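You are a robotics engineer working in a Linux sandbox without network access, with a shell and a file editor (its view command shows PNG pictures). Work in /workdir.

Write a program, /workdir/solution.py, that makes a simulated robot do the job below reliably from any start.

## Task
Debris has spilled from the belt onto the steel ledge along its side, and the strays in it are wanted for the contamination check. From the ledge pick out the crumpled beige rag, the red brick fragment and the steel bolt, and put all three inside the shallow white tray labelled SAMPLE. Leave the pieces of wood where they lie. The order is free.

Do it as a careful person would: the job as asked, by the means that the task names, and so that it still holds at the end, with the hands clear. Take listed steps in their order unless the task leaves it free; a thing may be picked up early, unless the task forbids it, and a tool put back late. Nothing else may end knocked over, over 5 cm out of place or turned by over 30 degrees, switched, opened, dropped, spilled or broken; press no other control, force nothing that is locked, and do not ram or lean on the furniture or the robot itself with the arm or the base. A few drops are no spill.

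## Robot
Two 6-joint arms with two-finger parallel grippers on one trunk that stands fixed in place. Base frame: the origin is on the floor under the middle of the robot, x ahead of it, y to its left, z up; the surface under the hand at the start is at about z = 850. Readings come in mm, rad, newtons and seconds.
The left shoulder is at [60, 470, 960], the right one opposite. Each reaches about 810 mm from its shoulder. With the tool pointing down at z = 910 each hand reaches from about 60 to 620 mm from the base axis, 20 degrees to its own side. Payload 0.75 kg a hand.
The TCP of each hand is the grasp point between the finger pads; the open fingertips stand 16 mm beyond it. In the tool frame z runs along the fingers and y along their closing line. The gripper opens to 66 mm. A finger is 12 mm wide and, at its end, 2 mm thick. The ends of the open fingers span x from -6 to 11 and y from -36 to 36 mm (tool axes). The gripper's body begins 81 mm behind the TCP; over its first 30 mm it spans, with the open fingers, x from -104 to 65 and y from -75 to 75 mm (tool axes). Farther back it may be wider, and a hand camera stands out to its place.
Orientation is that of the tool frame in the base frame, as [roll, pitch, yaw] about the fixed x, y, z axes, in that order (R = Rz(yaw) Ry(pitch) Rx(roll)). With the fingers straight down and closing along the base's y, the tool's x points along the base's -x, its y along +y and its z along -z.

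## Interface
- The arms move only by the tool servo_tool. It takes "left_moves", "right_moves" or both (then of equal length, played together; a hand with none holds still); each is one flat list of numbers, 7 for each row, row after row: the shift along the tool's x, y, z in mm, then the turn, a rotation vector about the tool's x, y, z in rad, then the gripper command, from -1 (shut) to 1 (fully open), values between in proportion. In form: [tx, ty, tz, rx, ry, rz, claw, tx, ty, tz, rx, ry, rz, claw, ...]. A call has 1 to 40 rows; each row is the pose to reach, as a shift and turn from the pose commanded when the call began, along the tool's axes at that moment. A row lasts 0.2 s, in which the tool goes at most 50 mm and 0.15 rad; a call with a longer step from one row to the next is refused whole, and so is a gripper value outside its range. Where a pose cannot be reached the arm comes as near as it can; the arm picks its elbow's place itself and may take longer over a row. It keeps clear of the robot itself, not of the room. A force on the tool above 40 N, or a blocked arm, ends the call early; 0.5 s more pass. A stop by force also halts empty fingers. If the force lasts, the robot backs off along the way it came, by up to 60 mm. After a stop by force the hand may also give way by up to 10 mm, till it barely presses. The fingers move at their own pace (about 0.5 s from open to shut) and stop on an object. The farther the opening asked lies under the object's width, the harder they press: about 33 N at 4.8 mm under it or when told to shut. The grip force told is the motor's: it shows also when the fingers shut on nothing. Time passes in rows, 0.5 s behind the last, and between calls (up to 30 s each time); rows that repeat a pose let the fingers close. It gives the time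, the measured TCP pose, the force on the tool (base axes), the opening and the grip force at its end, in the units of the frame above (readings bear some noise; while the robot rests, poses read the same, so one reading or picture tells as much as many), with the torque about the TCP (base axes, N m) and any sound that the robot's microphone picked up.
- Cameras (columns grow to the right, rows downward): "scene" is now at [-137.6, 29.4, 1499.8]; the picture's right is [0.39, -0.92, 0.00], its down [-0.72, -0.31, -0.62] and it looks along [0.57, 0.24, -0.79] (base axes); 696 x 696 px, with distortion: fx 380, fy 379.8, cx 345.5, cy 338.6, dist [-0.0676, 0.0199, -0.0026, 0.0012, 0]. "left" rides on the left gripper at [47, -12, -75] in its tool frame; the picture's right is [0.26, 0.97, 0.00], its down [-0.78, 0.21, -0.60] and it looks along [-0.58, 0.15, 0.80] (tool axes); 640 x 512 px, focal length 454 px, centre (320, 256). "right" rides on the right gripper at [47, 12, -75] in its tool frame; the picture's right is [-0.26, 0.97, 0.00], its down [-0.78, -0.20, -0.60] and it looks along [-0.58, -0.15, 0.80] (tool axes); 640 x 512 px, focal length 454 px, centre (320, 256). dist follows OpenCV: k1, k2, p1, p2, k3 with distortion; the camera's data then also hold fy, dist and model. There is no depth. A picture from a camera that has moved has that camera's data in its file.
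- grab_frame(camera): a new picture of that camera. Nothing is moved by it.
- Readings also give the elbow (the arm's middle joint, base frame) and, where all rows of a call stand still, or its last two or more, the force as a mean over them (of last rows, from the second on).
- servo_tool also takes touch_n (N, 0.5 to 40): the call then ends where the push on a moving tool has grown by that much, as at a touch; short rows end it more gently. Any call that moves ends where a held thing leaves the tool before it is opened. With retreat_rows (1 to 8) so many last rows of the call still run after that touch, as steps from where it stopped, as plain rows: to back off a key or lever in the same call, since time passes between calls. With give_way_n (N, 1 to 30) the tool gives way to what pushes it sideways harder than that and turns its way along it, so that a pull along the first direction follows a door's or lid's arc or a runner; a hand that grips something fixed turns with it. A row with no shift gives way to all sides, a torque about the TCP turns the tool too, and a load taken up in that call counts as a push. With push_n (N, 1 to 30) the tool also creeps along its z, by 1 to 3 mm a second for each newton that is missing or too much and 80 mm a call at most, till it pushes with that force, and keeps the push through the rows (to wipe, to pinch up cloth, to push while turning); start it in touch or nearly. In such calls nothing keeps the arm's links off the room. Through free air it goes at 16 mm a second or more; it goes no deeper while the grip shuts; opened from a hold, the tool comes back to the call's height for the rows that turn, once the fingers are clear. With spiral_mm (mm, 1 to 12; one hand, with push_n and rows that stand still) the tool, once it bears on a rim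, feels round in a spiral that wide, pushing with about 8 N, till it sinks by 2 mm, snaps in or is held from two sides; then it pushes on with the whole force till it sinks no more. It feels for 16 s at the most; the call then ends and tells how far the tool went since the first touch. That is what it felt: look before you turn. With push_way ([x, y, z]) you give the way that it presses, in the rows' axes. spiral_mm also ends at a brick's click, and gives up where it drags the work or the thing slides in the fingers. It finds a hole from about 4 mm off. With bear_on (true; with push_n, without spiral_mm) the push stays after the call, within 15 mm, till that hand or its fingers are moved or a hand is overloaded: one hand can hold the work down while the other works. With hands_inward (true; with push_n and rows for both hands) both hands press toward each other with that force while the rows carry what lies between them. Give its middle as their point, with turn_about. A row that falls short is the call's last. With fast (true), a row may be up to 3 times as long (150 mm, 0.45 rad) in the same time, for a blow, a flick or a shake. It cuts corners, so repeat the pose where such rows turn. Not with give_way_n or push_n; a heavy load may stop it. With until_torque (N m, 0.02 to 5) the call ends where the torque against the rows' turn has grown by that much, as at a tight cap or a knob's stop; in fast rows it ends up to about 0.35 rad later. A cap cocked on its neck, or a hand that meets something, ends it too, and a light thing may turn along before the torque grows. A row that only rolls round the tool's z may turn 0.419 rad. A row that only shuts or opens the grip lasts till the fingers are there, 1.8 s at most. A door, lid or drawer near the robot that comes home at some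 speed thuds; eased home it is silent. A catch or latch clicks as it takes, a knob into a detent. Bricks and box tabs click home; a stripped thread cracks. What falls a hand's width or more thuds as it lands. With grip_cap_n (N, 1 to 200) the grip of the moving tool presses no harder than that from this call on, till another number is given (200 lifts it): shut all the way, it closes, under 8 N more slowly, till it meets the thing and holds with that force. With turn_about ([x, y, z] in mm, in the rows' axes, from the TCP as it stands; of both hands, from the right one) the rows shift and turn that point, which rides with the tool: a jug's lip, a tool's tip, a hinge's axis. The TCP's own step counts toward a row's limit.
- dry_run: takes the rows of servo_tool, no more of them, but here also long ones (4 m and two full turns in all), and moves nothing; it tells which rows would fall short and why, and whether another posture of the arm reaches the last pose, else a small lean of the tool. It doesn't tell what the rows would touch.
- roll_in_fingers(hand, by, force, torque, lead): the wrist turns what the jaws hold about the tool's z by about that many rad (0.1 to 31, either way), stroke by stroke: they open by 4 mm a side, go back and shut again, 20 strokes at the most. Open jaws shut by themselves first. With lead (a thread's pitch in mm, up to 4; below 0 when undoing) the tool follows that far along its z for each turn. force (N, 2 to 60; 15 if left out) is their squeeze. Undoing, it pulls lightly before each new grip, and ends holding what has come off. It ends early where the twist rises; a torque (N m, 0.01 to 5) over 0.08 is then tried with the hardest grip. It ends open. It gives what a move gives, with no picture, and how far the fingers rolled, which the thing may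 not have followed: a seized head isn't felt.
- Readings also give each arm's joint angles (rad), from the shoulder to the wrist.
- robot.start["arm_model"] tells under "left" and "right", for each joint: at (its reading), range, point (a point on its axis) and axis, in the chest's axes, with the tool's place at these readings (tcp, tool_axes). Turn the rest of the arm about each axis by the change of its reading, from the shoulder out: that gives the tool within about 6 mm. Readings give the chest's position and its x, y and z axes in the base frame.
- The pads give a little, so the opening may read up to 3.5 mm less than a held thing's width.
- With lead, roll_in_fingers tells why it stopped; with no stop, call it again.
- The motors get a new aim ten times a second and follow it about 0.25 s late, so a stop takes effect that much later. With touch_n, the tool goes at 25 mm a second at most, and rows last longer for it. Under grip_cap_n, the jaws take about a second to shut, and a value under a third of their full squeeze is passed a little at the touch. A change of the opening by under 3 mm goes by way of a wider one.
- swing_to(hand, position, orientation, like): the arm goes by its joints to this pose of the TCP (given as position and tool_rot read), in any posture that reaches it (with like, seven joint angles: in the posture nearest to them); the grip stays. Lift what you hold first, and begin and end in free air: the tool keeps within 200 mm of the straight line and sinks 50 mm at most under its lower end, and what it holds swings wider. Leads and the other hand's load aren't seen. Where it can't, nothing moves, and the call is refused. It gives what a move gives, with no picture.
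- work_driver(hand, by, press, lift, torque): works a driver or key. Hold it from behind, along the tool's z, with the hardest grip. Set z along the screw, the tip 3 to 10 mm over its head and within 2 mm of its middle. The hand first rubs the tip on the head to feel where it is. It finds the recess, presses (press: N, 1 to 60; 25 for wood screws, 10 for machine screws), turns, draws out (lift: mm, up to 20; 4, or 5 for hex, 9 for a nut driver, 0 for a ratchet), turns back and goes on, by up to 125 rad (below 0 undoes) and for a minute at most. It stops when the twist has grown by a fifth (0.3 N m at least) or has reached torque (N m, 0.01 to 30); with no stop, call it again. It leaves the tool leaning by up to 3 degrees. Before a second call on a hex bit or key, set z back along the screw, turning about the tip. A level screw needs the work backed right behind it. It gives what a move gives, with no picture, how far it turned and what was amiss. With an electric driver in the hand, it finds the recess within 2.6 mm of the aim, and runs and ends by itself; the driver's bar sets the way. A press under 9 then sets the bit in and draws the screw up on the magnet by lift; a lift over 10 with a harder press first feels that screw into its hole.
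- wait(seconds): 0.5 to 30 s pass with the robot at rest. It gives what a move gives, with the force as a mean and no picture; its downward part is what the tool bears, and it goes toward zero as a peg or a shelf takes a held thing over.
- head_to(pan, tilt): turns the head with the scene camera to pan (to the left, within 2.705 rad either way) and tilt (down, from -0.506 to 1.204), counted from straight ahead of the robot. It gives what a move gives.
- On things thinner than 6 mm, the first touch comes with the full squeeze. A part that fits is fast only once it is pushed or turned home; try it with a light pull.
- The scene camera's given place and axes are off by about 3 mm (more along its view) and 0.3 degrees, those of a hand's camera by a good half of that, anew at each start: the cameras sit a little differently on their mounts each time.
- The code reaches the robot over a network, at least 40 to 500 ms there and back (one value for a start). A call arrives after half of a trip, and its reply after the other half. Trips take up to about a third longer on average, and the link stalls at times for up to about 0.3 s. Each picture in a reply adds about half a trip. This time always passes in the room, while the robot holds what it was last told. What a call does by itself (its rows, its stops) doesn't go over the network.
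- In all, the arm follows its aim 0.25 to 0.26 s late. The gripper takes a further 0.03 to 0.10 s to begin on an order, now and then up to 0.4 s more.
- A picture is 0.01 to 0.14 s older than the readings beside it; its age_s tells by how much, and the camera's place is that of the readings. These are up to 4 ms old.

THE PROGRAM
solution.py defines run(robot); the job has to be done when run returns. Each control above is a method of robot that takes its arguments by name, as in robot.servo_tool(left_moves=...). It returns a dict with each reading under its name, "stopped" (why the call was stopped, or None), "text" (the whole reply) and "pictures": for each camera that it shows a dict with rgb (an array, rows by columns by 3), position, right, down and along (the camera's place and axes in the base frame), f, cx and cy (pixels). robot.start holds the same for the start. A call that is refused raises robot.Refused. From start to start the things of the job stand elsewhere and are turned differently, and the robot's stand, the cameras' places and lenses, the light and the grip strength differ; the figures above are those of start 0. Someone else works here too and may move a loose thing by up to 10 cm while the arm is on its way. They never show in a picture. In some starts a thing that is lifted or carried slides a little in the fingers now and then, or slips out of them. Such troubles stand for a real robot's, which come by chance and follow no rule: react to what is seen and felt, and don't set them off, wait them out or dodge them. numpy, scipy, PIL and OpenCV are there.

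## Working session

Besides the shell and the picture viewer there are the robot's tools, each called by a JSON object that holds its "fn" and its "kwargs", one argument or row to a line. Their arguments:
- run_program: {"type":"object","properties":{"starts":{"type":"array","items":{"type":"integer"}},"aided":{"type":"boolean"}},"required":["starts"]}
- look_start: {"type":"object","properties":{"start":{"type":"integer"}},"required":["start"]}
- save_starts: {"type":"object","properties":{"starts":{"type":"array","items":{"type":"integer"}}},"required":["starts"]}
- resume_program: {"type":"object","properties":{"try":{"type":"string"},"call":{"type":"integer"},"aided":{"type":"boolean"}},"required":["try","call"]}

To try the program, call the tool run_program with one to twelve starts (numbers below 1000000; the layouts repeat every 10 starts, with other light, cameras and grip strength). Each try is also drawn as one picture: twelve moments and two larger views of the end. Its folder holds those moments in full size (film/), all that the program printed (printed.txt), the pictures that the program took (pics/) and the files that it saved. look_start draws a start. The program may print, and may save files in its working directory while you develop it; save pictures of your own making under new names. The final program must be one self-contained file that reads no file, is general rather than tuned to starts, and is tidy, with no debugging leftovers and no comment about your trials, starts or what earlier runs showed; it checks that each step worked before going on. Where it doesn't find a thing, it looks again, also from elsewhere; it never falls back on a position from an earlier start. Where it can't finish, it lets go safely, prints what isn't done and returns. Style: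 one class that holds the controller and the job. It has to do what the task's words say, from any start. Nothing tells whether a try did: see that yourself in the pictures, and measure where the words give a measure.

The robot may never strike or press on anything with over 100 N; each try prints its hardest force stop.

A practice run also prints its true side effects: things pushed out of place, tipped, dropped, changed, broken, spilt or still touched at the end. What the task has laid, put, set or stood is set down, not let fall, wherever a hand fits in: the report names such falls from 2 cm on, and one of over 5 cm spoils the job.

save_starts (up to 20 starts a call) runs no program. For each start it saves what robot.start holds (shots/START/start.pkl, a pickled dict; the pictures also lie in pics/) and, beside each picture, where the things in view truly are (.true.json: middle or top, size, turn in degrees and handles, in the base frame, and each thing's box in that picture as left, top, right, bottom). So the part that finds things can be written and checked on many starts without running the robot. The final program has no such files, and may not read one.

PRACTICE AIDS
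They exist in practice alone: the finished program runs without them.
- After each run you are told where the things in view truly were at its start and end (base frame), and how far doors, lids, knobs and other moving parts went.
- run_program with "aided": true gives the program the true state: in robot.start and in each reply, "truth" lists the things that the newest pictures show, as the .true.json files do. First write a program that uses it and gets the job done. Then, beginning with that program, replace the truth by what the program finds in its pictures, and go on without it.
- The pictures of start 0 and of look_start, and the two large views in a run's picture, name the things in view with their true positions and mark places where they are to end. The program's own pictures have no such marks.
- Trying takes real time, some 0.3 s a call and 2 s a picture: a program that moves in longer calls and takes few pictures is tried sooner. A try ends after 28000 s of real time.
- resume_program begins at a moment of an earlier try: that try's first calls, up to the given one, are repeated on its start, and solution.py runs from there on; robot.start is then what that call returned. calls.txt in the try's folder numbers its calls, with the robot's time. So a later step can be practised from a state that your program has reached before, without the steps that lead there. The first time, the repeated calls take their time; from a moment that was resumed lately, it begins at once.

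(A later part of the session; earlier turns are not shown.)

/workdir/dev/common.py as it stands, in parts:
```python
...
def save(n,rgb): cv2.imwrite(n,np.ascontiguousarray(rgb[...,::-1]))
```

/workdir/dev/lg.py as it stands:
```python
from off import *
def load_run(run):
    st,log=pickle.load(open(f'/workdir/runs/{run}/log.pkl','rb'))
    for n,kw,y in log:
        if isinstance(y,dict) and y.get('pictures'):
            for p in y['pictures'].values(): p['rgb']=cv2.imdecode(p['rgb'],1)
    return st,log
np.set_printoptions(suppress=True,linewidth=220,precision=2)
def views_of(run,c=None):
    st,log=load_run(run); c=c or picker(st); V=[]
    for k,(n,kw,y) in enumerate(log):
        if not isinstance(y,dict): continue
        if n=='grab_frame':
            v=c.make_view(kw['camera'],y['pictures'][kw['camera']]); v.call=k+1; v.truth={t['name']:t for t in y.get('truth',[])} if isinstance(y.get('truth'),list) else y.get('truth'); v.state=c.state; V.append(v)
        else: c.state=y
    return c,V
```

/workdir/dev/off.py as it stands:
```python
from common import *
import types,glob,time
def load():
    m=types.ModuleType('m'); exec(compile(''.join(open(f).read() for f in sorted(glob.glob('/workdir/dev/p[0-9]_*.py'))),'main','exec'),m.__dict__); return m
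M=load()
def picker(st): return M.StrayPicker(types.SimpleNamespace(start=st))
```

{"fn": "run_program", "kwargs": {
  "starts": [0,3,4,6],
  "aided": true
}}

```text
start 0: the program ran to its end; ended at 547 s after 270 calls; force stops 2, the hardest at 40 N; side effects: none; picture: runs/009_start0/film.png
truly, at the start (base frame, mm): brick fragment middle [257.0, -50.0, 859.0], turned 12.0 degrees; sample tray middle [350.0, 200.0, 887.0], turned -90.0 degrees; steel bolt middle [432.0, -69.0, 856.0], turned 156.0 degrees; rag middle [353.0, 498.0, 861.0], its own corners [[345.0, 525.0, 851.0], [293.0, 473.0, 851.0], [259.0, 443.0, 851.0], [485.0, 507.0, 851.0]], 46% lying open; pine sample middle [300.0, 660.0, 857.0], turned -90.0 degrees; plastic tray middle [355.0, -690.0, 887.0], turned -90.0 degrees; pine splinter middle [607.0, 428.0, 853.0], turned -48.0 degrees; pine splinter middle [608.0, 350.0, 853.0], turned -34.0 degrees; pine splinter middle [612.0, 488.0, 852.0], turned -66.0 degrees; weathered splinter middle [607.0, -371.0, 892.0], turned -127.0 degrees; pine splinter middle [654.0, 530.0, 852.0], turned -38.0 degrees; chipboard sample middle [301.0, -170.0, 857.0], turned -90.0 degrees; pine splinter middle [622.0, -472.0, 867.0], turned -3.0 degrees; plaster lump middle [624.0, 192.0, 856.0], turned -47.0 degrees; chipboard chip middle [598.0, -338.0, 868.0], turned -130.0 degrees; weathered wood sample middle [430.0, -180.0, 857.0], turned -90.0 degrees
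truly, at the end (base frame, mm): brick fragment middle [336.0, 133.0, 863.0], turned 11.0 degrees; sample tray middle [349.0, 210.0, 887.0], turned -90.0 degrees; steel bolt middle [419.0, 101.0, 860.0], turned -175.0 degrees; rag middle [326.0, 236.0, 866.0], its own corners [[301.0, 233.0, 855.0], [271.0, 275.0, 854.0], [232.0, 244.0, 855.0], [396.0, 191.0, 858.0]], 25% lying open; pine sample middle [300.0, 660.0, 857.0], turned -90.0 degrees; plastic tray middle [355.0, -690.0, 887.0], turned -90.0 degrees; chipboard sample middle [301.0, -170.0, 857.0], turned -90.0 degrees; weathered splinter middle [607.0, -371.0, 892.0], turned -127.0 degrees; pine splinter middle [607.0, 428.0, 853.0], turned -48.0 degrees; pine splinter middle [612.0, 488.0, 852.0], turned -66.0 degrees; pine splinter middle [622.0, -472.0, 867.0], turned -3.0 degrees; weathered wood sample middle [430.0, -180.0, 857.0], turned -90.0 degrees; chipboard chip middle [598.0, -338.0, 868.0], turned -130.0 degrees; pine splinter middle [608.0, 350.0, 853.0], turned -34.0 degrees; pine splinter middle [599.0, 657.0, 852.0], turned -90.0 degrees; pine splinter middle [654.0, 530.0, 852.0], turned -38.0 degrees
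The bolt: stopped in row 1 (right hand): the force on the tool passed its limit at 40 N (the readings are from after the stop); the commanded pose is now the measured one
The bolt: stopped in row 1 (right hand): the force on the tool passed its limit at 40 N (the readings are from after the stop); the commanded pose is now the measured one
The brick, the bolt and the rag are in the tray.

start 3: the program ran to its end; ended at 495 s after 236 calls; force stops 1, the hardest at 40 N; side effects: none; picture: runs/009_start3/film.png
truly, at the start (base frame, mm): brick fragment middle [321.0, -62.0, 859.0], turned 6.0 degrees; sample tray middle [350.0, 150.0, 887.0], turned -90.0 degrees; steel bolt middle [488.0, -135.0, 856.0], turned -80.0 degrees; rag middle [353.0, 448.0, 861.0], its own corners [[345.0, 475.0, 851.0], [293.0, 423.0, 851.0], [259.0, 393.0, 851.0], [485.0, 457.0, 851.0]], 46% lying open; chipboard sample middle [301.0, -220.0, 857.0], turned -90.0 degrees; plastic tray middle [355.0, -740.0, 887.0], turned -90.0 degrees; weathered wood sample middle [430.0, -230.0, 857.0], turned -90.0 degrees; weathered splinter middle [607.0, -421.0, 892.0], turned -127.0 degrees; pine splinter middle [608.0, 300.0, 853.0], turned -34.0 degrees; chipboard chip middle [598.0, -388.0, 868.0], turned -130.0 degrees; plaster lump middle [624.0, 142.0, 856.0], turned -47.0 degrees; pine splinter middle [622.0, -522.0, 867.0], turned -3.0 degrees; pine splinter middle [607.0, 378.0, 853.0], turned -48.0 degrees
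truly, at the end (base frame, mm): brick fragment middle [317.0, -39.0, 859.0], turned 6.0 degrees; sample tray middle [348.0, 150.0, 887.0], turned -90.0 degrees; steel bolt middle [280.0, 57.0, 860.0], turned 6.0 degrees; rag middle [350.0, 183.0, 865.0], its own corners [[344.0, 161.0, 855.0], [304.0, 223.0, 855.0], [252.0, 203.0, 855.0], [438.0, 121.0, 857.0]], 34% lying open; pine sample middle [300.0, 610.0, 857.0], turned -90.0 degrees; chipboard sample middle [301.0, -220.0, 857.0], turned -90.0 degrees; plastic tray middle [355.0, -740.0, 887.0], turned -90.0 degrees; weathered wood sample middle [430.0, -230.0, 857.0], turned -90.0 degrees; weathered splinter middle [607.0, -421.0, 892.0], turned -127.0 degrees; chipboard chip middle [598.0, -388.0, 868.0], turned -130.0 degrees; pine splinter middle [622.0, -522.0, 867.0], turned -3.0 degrees; pine splinter middle [612.0, 438.0, 852.0], turned -66.0 degrees; pine splinter middle [607.0, 378.0, 853.0], turned -48.0 degrees; pine splinter middle [599.0, 607.0, 852.0], turned -90.0 degrees; pine splinter middle [626.0, -355.0, 868.0], turned -103.0 degrees; pine splinter middle [608.0, 300.0, 853.0], turned -34.0 degrees
The brick: stopped in row 1 (right hand): the force on the tool passed its limit at 40 N (the readings are from after the stop); the commanded pose is now the measured one
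The brick: the fingers shut on something else
The brick: there is no room for the fingers
The brick: no hand can get at it
The brick: there is no room for the fingers
The brick: there is no room for the fingers
The brick: there is no room for the fingers
The brick: no hand can get at it
Not in the tray: brick

start 4: the program ran to its end; ended at 384 s after 185 calls; force stops 0; side effects: none; picture: runs/009_start4/film.png
truly, at the start (base frame, mm): brick fragment middle [339.0, -120.0, 859.0], turned 45.0 degrees; sample tray middle [343.0, 163.0, 887.0], turned -87.0 degrees; steel bolt middle [370.0, -42.0, 856.0], turned -16.0 degrees; rag middle [353.0, 448.0, 861.0], its own corners [[345.0, 475.0, 851.0], [293.0, 423.0, 851.0], [259.0, 393.0, 851.0], [485.0, 457.0, 851.0]], 46% lying open; pine splinter middle [608.0, 300.0, 853.0], turned -34.0 degrees; pine splinter middle [607.0, 378.0, 853.0], turned -48.0 degrees; chipboard sample middle [301.0, -220.0, 857.0], turned -90.0 degrees; plastic tray middle [355.0, -740.0, 887.0], turned -90.0 degrees; pine sample middle [300.0, 610.0, 857.0], turned -90.0 degrees; pine splinter middle [612.0, 438.0, 852.0], turned -66.0 degrees; weathered wood sample middle [430.0, -230.0, 857.0], turned -90.0 degrees; weathered splinter middle [607.0, -421.0, 892.0], turned -127.0 degrees; plaster lump middle [624.0, 142.0, 856.0], turned -47.0 degrees; chipboard chip middle [598.0, -388.0, 868.0], turned -130.0 degrees; pine splinter middle [622.0, -522.0, 867.0], turned -3.0 degrees
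truly, at the end (base frame, mm): brick fragment middle [325.0, 51.0, 863.0], turned -73.0 degrees; sample tray middle [338.0, 147.0, 887.0], turned -86.0 degrees; steel bolt middle [301.0, 115.0, 860.0], turned -175.0 degrees; rag middle [323.0, 186.0, 867.0], its own corners [[304.0, 193.0, 855.0], [265.0, 230.0, 856.0], [222.0, 191.0, 855.0], [413.0, 155.0, 857.0]], 29% lying open; pine sample middle [300.0, 610.0, 857.0], turned -90.0 degrees; chipboard sample middle [301.0, -220.0, 857.0], turned -90.0 degrees; plastic tray middle [355.0, -740.0, 887.0], turned -90.0 degrees; weathered wood sample middle [430.0, -230.0, 857.0], turned -90.0 degrees; weathered splinter middle [607.0, -421.0, 892.0], turned -127.0 degrees; chipboard chip middle [598.0, -388.0, 868.0], turned -130.0 degrees; pine splinter middle [612.0, 438.0, 852.0], turned -66.0 degrees; pine splinter middle [607.0, 378.0, 853.0], turned -48.0 degrees; pine splinter middle [622.0, -522.0, 867.0], turned -3.0 degrees; pine splinter middle [599.0, 607.0, 852.0], turned -90.0 degrees; pine splinter middle [626.0, -355.0, 868.0], turned -103.0 degrees; pine splinter middle [608.0, 300.0, 853.0], turned -34.0 degrees
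The brick, the bolt and the rag are in the tray.

start 6: the program ran to its end; ended at 770 s after 355 calls; force stops 7, the hardest at 40 N; side effects: none; picture: runs/009_start6/film.png
truly, at the start (base frame, mm): brick fragment middle [260.0, -86.0, 859.0], turned -94.0 degrees; sample tray middle [335.0, 206.0, 887.0], turned -81.0 degrees; steel bolt middle [373.0, -181.0, 856.0], turned 6.0 degrees; rag middle [353.0, 498.0, 861.0], its own corners [[345.0, 525.0, 851.0], [293.0, 473.0, 851.0], [259.0, 443.0, 851.0], [485.0, 507.0, 851.0]], 46% lying open; plastic tray middle [355.0, -690.0, 887.0], turned -90.0 degrees; pine splinter middle [608.0, 350.0, 853.0], turned -34.0 degrees; plaster lump middle [624.0, 192.0, 856.0], turned -47.0 degrees; pine splinter middle [607.0, 428.0, 853.0], turned -48.0 degrees; weathered splinter middle [607.0, -371.0, 892.0], turned -127.0 degrees; chipboard sample middle [301.0, -170.0, 857.0], turned -90.0 degrees; pine splinter middle [622.0, -472.0, 867.0], turned -3.0 degrees; chipboard chip middle [598.0, -338.0, 868.0], turned -130.0 degrees; weathered wood sample middle [430.0, -180.0, 857.0], turned -90.0 degrees
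truly, at the end (base frame, mm): brick fragment middle [323.0, 104.0, 863.0], turned -75.0 degrees; sample tray middle [331.0, 205.0, 887.0], turned -82.0 degrees; steel bolt middle [266.0, -58.0, 856.0], turned 42.0 degrees; rag middle [331.0, 237.0, 867.0], its own corners [[399.0, 306.0, 854.0], [305.0, 251.0, 856.0], [270.0, 284.0, 860.0], [348.0, 159.0, 855.0]], 34% lying open; pine sample middle [300.0, 660.0, 857.0], turned -90.0 degrees; plastic tray middle [355.0, -690.0, 887.0], turned -90.0 degrees; chipboard sample middle [301.0, -170.0, 857.0], turned -90.0 degrees; weathered splinter middle [607.0, -371.0, 892.0], turned -127.0 degrees; pine splinter middle [622.0, -472.0, 867.0], turned -3.0 degrees; pine splinter middle [607.0, 428.0, 853.0], turned -48.0 degrees; pine splinter middle [612.0, 488.0, 852.0], turned -66.0 degrees; weathered wood sample middle [430.0, -180.0, 857.0], turned -90.0 degrees; chipboard chip middle [598.0, -338.0, 868.0], turned -130.0 degrees; pine splinter middle [608.0, 350.0, 853.0], turned -34.0 degrees; pine splinter middle [599.0, 657.0, 852.0], turned -90.0 degrees; pine splinter middle [626.0, -305.0, 868.0], turned -103.0 degrees
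The bolt: stopped in row 1 (right hand): the force on the tool passed its limit at 40 N (the readings are from after the stop); the commanded pose is now the measured one
The bolt: stopped in row 1 (right hand): the force on the tool passed its limit at 40 N (the readings are from after the stop); the commanded pose is now the measured one
The bolt: stopped in row 1 (right hand): the force on the tool passed its limit at 40 N (the readings are from after the stop); the commanded pose is now the measured one
The bolt: stopped in row 1 (right hand): the force on the tool passed its limit at 40 N (the readings are from after the stop); the commanded pose is now the measured one
The bolt: stopped in row 1 (right hand): the force on the tool passed its limit at 40 N (the readings are from after the stop); the commanded pose is now the measured one
The bolt: stopped in row 1 (left hand): the force on the tool passed its limit at 40 N (the readings are from after the stop); the commanded pose is now the measured one
The bolt: stopped in row 1 (left hand): the force on the tool passed its limit at 40 N (the readings are from after the stop); the commanded pose is now the measured one
Not in the tray: bolt
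```

```bash
cd /workdir; for s in 0 6 3; do echo == $s; grep -n -B9 -m2 'passed its limit' runs/009_start$s/trace.txt | cut -c1-150; done; echo; grep -v ' move ' runs/009_start3/trace.txt | head -50 | cut -c1-170
```

```text
== 0
80-[99 209s] move right [431. -74. 895.] miss [-0.3  1.6  3.9] 0.4deg F [0. 1. 6.]
81-[100 210s] move right [431. -74. 889.] miss [1.4 0.9 1. ] 0.2deg F [2. 3. 6.]
82-[101 210s] still_there True
83-[102 213s] move right [431. -74. 883.] miss [-0.2 -1.3 -2.7] 0.4deg F [5. 7. 5.] low
84-[103 214s] move right [431. -74. 876.] miss [-0.  -1.3  0.3] 0.1deg F [3. 5. 6.] low
85-[104 216s] move right [431. -74. 869.] miss [-1.1 -2.6 -0.8] 0.3deg F [0. 1. 6.] low
86-[105 217s] move right [431. -74. 862.] miss [ 0.8 -0.5  4.2] 0.5deg F [-13. -14.   3.] low
87-[106 219s] move right [431. -74. 855.] miss [ 1.1  0.  11.2] 1.0deg F [11. 10. 19.] low
88-[106 219s] lower right left 0.2 at [431.9 -73.9 866.2]
89:>> The bolt: stopped in row 1 (right hand): the force on the tool passed its limit at 40 N (the readings are from after the stop); the commanded po
--
108-[126 265s] move right [430. -76. 895.] miss [ 0.8 -0.2  0.3] 0.3deg F [3. 3. 6.]
109-[127 266s] move right [430. -76. 889.] miss [-0.5  0.1 -0. ] 0.3deg F [4. 4. 6.]
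110-[128 266s] still_there True
111-[129 269s] move right [430. -76. 882.] miss [-1.7 -0.5  0. ] 0.4deg F [1. 0. 5.] low
112-[130 270s] move right [430. -76. 875.] miss [-1.5 -0.6 -0.7] 0.3deg F [4. 4. 6.] low
113-[131 272s] move right [430. -76. 868.] miss [-1.5 -0.4 -2. ] 0.4deg F [ 7.  7. 13.] low
114-[132 274s] move right [430. -76. 861.] miss [-1.1 -0.   4.9] 0.4deg F [11. 12. 18.] low
115-[133 275s] move right [430. -76. 854.] miss [-0.8  0.4 11.9] 0.5deg F [-5. -5. 19.] low
116-[133 275s] lower right left -0.1 at [429.1 -75.5 865.9]
117:>> The bolt: stopped in row 1 (right hand): the force on the tool passed its limit at 40 N (the readings are from after the stop); the commanded p
== 6
82-[101 225s] move right [ 375. -185.  895.] miss [-0.   0.4  0.6] 0.2deg F [3. 2. 6.]
83-[102 227s] move right [ 375. -185.  889.] miss [-0.7 -0.3 -0.9] 0.1deg F [2. 2. 6.]
84-[103 227s] still_there True
85-[104 230s] move right [ 375. -185.  881.] miss [-0.1  0.9  0.1] 0.2deg F [2. 2. 6.] low
86-[105 232s] move right [ 375. -185.  874.] miss [-0.3  0.2 -0.5] 0.1deg F [-3. -2.  4.] low
87-[106 234s] move right [ 375. -185.  867.] miss [ 1.  -0.2  1.3] 0.3deg F [1. 1. 5.] low
88-[107 235s] move right [ 375. -185.  860.] miss [1.5 0.1 6.5] 0.4deg F [-2. -1. 16.] low
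89-[108 237s] move right [ 375. -185.  853.] miss [ 1.6  0.3 13.3] 0.8deg F [-1. -0. 29.] low
90-[108 237s] lower right left 0.3 at [ 376.1 -184.7  866.3]
91:>> The bolt: stopped in row 1 (right hand): the force on the tool passed its limit at 40 N (the readings are from after the stop); the commanded po
--
110-[126 278s] move right [ 375. -184.  895.] miss [-0.3  0.1 -0.3] 0.3deg F [3. 2. 5.]
111-[127 280s] move right [ 375. -184.  889.] miss [-0.5  0.3  0.3] 0.5deg F [3. 2. 6.]
112-[128 280s] still_there True
113-[129 282s] move right [ 375. -184.  882.] miss [-0.  -1.1 -0.9] 0.3deg F [-2. -1.  4.] low
114-[130 284s] move right [ 375. -184.  875.] miss [-0.9 -0.6 -1.9] 0.3deg F [-5. -5.  4.] low
115-[131 286s] move right [ 375. -184.  868.] miss [-0.2 -0.1 -0.1] 0.2deg F [4. 1. 7.] low
116-[132 288s] move right [ 375. -184.  861.] miss [0.  0.6 5.3] 0.2deg F [ 4.  2. 18.] low
117-[133 290s] move right [ 375. -184.  854.] miss [ 0.2  1.1 12.2] 0.7deg F [ 0. -3. 28.] low
118-[133 290s] lower right left 0.5 at [ 375.4 -182.9  866.5]
119:>> The bolt: stopped in row 1 (right hand): the force on the tool passed its limit at 40 N (the readings are from after the stop); the commanded p
== 3
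33-[56 117s] move right [320. -75. 909.] miss [ 0.1  0.5 -0.3] 0.3deg F [2. 3. 6.]
34-[57 117s] still_there True
35-[58 119s] move right [320. -75. 902.] miss [ 0.8 -0.9 -0.1] 0.2deg F [2. 3. 7.] low
36-[59 121s] move right [320. -75. 895.] miss [-0.6 -0.3 -0.3] 0.2deg F [2. 2. 6.] low
37-[60 123s] move right [320. -75. 888.] miss [-0.3 -0.9 -0.3] 0.3deg F [2. 2. 6.] low
38-[61 124s] move right [320. -75. 881.] miss [-1.3 -0.2  0.1] 0.1deg F [3. 3. 6.] low
39-[62 126s] move right [320. -75. 874.] miss [-1.3  0.1  4.2] 0.2deg F [ 5.  4. 18.] low
40-[63 127s] move right [320. -75. 867.] miss [-1.3  0.1 11.3] 0.6deg F [ 2. -3. 24.] low
41-[63 127s] lower right left 1.0 at [318.9 -74.9 878.1]
42:>> The brick: stopped in row 1 (right hand): the force on the tool passed its limit at 40 N (the readings are from after the stop); the commanded p

[41 78s] adjust n 1714 scene 469 gap 0.10 R [-1.1  0.2 -0.3  0.3  2.4 -1.9] L [ 2.8 -0.1 -0.  -4.4 -3.2  1.4] mounts [0.3 0.1 1. ] [ 0.1  0.1 -0.9] [-0.6 -0.2  0.5]
[43 88s] find_tray True [354.5, 143.5, 1.55] fit 0.52
[43 88s] find_ledge [226. 516.]
[45 92s] find_tray True [354.5, 143.5, 1.55] fit 0.52
[45 92s] find brick scene [327.  -65.4] n2183 in False
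[45 92s] find bolt scene [ 485.2 -143. ] n551 in False score 0.57
[45 92s] find rag scene [370.4 428.6] n23679 in False
[45 92s] plan_grasp right c12.4 p[323. -78. 877.] lean 19 ytilt 19 roll 0.7 op 66.0 w 45 off [ 0.  -4.5]
[45 92s] plan_release right c3.1 p[299.  72. 886.] lean 11 ytilt 10 roll 1.2
[45 92s] plan_grasp left None
[46 97s] grip right 66 -> 66.3 at [ 283.7 -473.1 1107. ]
[49 106s] find brick right [324.1 -63.7] n2444 in False
[49 106s] plan_grasp right c14.7 p[320. -75. 877.] lean 19 ytilt 19 roll 0.7 op 66.0 w 49 off [ 0.  -3.6]
[50 108s] grip right 66 -> 66.3 at [293.4 -77.  979.5]
[57 117s] still_there True
[63 127s] lower right left 1.0 at [318.9 -74.9 878.1]
>> The brick: stopped in row 1 (right hand): the force on the tool passed its limit at 40 N (the readings are from after the stop); the commanded pose is now the measured
[65 129s] grip right 66 -> 65.5 at [320.4 -73.6 878.2]
[71 143s] find_tray True [354.5, 143.5, 1.55] fit 0.52
[71 143s] find brick scene [328.7 -54.6] n2202 in False
[71 143s] find bolt scene [ 485.  -143.5] n526 in False score 0.57
[71 143s] find rag scene [370.3 428.8] n23737 in False
[71 143s] plan_grasp right c24.3 p[325. -65. 875.] lean 19 ytilt 19 roll 0.8 op 56 w 45 off [ 0.  -2.3]
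[71 143s] plan_release right c3.1 p[299.  72. 885.] lean 11 ytilt 10 roll 1.2
[71 143s] plan_grasp left None
[72 148s] grip right 66 -> 65.7 at [ 283.9 -473.4 1105.2]
[75 157s] find brick right [326.  -53.1] n2454 in False
[75 157s] plan_grasp right c28.8 p[357. -66. 875.] lean 19 ytilt 19 roll 0.9 op 50 w 28 off [-1.  -4.5]
[76 159s] grip right 50 -> 49.7 at [295.9 -63.1 979.3]
[83 169s] still_there True
[89 180s] lower right left 0.9 at [360.  -63.6 875.5]
[90 181s] grip right 0 -> 0.1 at [360.5 -67.5 866.6]
>> The brick: the fingers shut on something else
[91 182s] grip right 16 -> 14.4 at [361.  -63.3 869.2]
[98 197s] find_tray True [354.5, 150.5, 1.55] fit 0.52
[98 197s] find brick scene [323.6 -39.3] n1798 in False
[98 197s] find bolt scene [ 485.5 -143.5] n580 in False score 0.57
[98 197s] find rag scene [371.5 431. ] n23008 in False
[98 197s] plan_grasp right c29.0 p[292. -46. 871.] lean 19 ytilt 19 roll 0.9 op 27 w 18 off [ 0. -2.]
[98 197s] plan_release right c3.2 p[284.  59. 878.] lean 6 ytilt 5 roll 1.2
[98 197s] plan_grasp left None
[99 204s] grip right 66 -> 66.0 at [ 284.8 -472.8 1104.7]
[103 214s] find brick right [321.7 -34.7] n2425 in False
[103 214s] plan_grasp right None
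>> The brick: there is no room for the fingers
[109 226s] find_tray True [354.5, 151.0, 1.55] fit 0.52
[109 226s] find brick scene [323.7 -39.4] n1805 in False
[109 226s] find bolt scene [ 485.2 -143. ] n551 in False score 0.57
[109 226s] find rag scene [371.2 431.1] n23030 in False
[109 226s] plan_grasp right None
```

```bash
cd /workdir/dev; python3 - <<'EOF'
from lg import *
c,V=views_of('009_start3')
ims=[v.rgb for v in V if v.call in (49,57)]
save('/tmp/a.png',np.hstack(ims))
EOF
cd ..; grep -E 'find_tray|plan_|lower|grip .* (0|[12].) ->' runs/009_start4/trace.txt | cut -c1-140; grep -h -A1 'grip left 0 ' runs/009_start*/trace.txt | grep grip | cut -c1-80
```

```text
[42 89s] find_tray True [347.5, 161.5, 1.63] fit 0.52
[44 93s] find_tray True [347.5, 162.0, 1.63] fit 0.52
[44 93s] plan_grasp right c1.2 p[ 344. -124.  866.] lean 0 ytilt 0 roll 0.1 op 66.0 w 43 off [0. 0.]
[44 93s] plan_release right c8.0 p[329.  57. 876.] lean 11 ytilt 7 roll 2.5
[44 93s] plan_grasp left None
[48 105s] plan_grasp right c2.4 p[ 343. -122.  866.] lean 0 ytilt 0 roll 0.2 op 66.0 w 49 off [0. 0.]
[62 128s] lower right left -0.9 at [ 343.5 -121.6  865.1]
[63 129s] grip right 0 -> 50.1 at [ 343.7 -121.4  865.2]
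[64 132s] plan_release right c8.1 p[329.  57. 877.] lean 11 ytilt 7 roll 2.5
[67 143s] find_tray True [347.5, 160.5, 1.63] fit 0.42
[80 166s] lower right left -3.3 at [330.7  62.4 873.2]
[91 190s] find_tray True [344.5, 157.0, 1.63] fit 0.53
[91 190s] plan_grasp right c8.5 p[381. -55. 871.] lean 14 ytilt 13 roll 1.1 op 34 w 11 off [-1.4 -4.8]
[91 190s] plan_release right c7.1 p[284.  72. 880.] lean 11 ytilt 11 roll 1.2
[91 190s] plan_grasp left None
[96 205s] plan_grasp right c8.6 p[383. -55. 870.] lean 19 ytilt 9 roll 1.0 op 34 w 12 off [-1.5 -4.7]
[109 229s] lower right left -2.0 at [382.4 -54.7 868. ]
[110 230s] grip right 0 -> 6.7 at [383.8 -53.8 865.5]
[111 234s] plan_release right c8.7 p[298. 114. 880.] lean 23 ytilt -21 roll -1.9
[115 246s] find_tray True [343.5, 157.5, 1.61] fit 0.37
[129 271s] lower right left -11.1 at [296.8 118.9 869.2]
[130 272s] grip right 28 -> 27.3 at [296.6 121.1 873.2]
[140 295s] find_tray True [343.0, 145.0, 1.63] fit 0.53
[140 295s] plan_grasp right None
[140 295s] plan_grasp left c0.1 p[372. 432. 866.] lean 0 ytilt 0 roll 0.2 op 66.0 w 5 off [0. 0.]
[140 295s] plan_release left c0.1 p[360. 195. 873.] lean 0 ytilt 0 roll 0.1
[143 303s] plan_grasp left c0.0 p[372. 432. 866.] lean 0 ytilt 0 roll 0.2 op 66.0 w 5 off [0. 0.]
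[160 330s] lower left left 1.4 at [379.5 432.3 867.4]
[161 336s] grip left 0 -> 4.0 at [381.7 432.7 867.7]
[163 342s] plan_release left c0.1 p[360. 195. 873.] lean 0 ytilt 0 roll 0.1
[165 348s] find_tray True [343.0, 145.5, 1.63] fit 0.47
[177 370s] lower left left -0.0 at [362.2 192.9 873. ]
[185 384s] find_tray True [343.0, 145.5, 1.63] fit 0.56
[63 136s] grip left 0 -> 50.8 at [262.5 -52.3 868.6]
[205 424s] grip left 0 -> 6.5 at [285.5 -44.6 868.5]
[249 504s] grip left 0 -> 3.8 at [381.1 479.4 866.5]
[176 355s] grip left 0 -> 3.4 at [378.1 431.1 868. ]
[161 336s] grip left 0 -> 4.0 at [381.7 432.7 867.7]
[65 148s] grip left 0 -> 50.3 at [260.  -83.8 868.1]
[211 451s] grip left 0 -> 3.2 at [377.  478.2 868.7]
```

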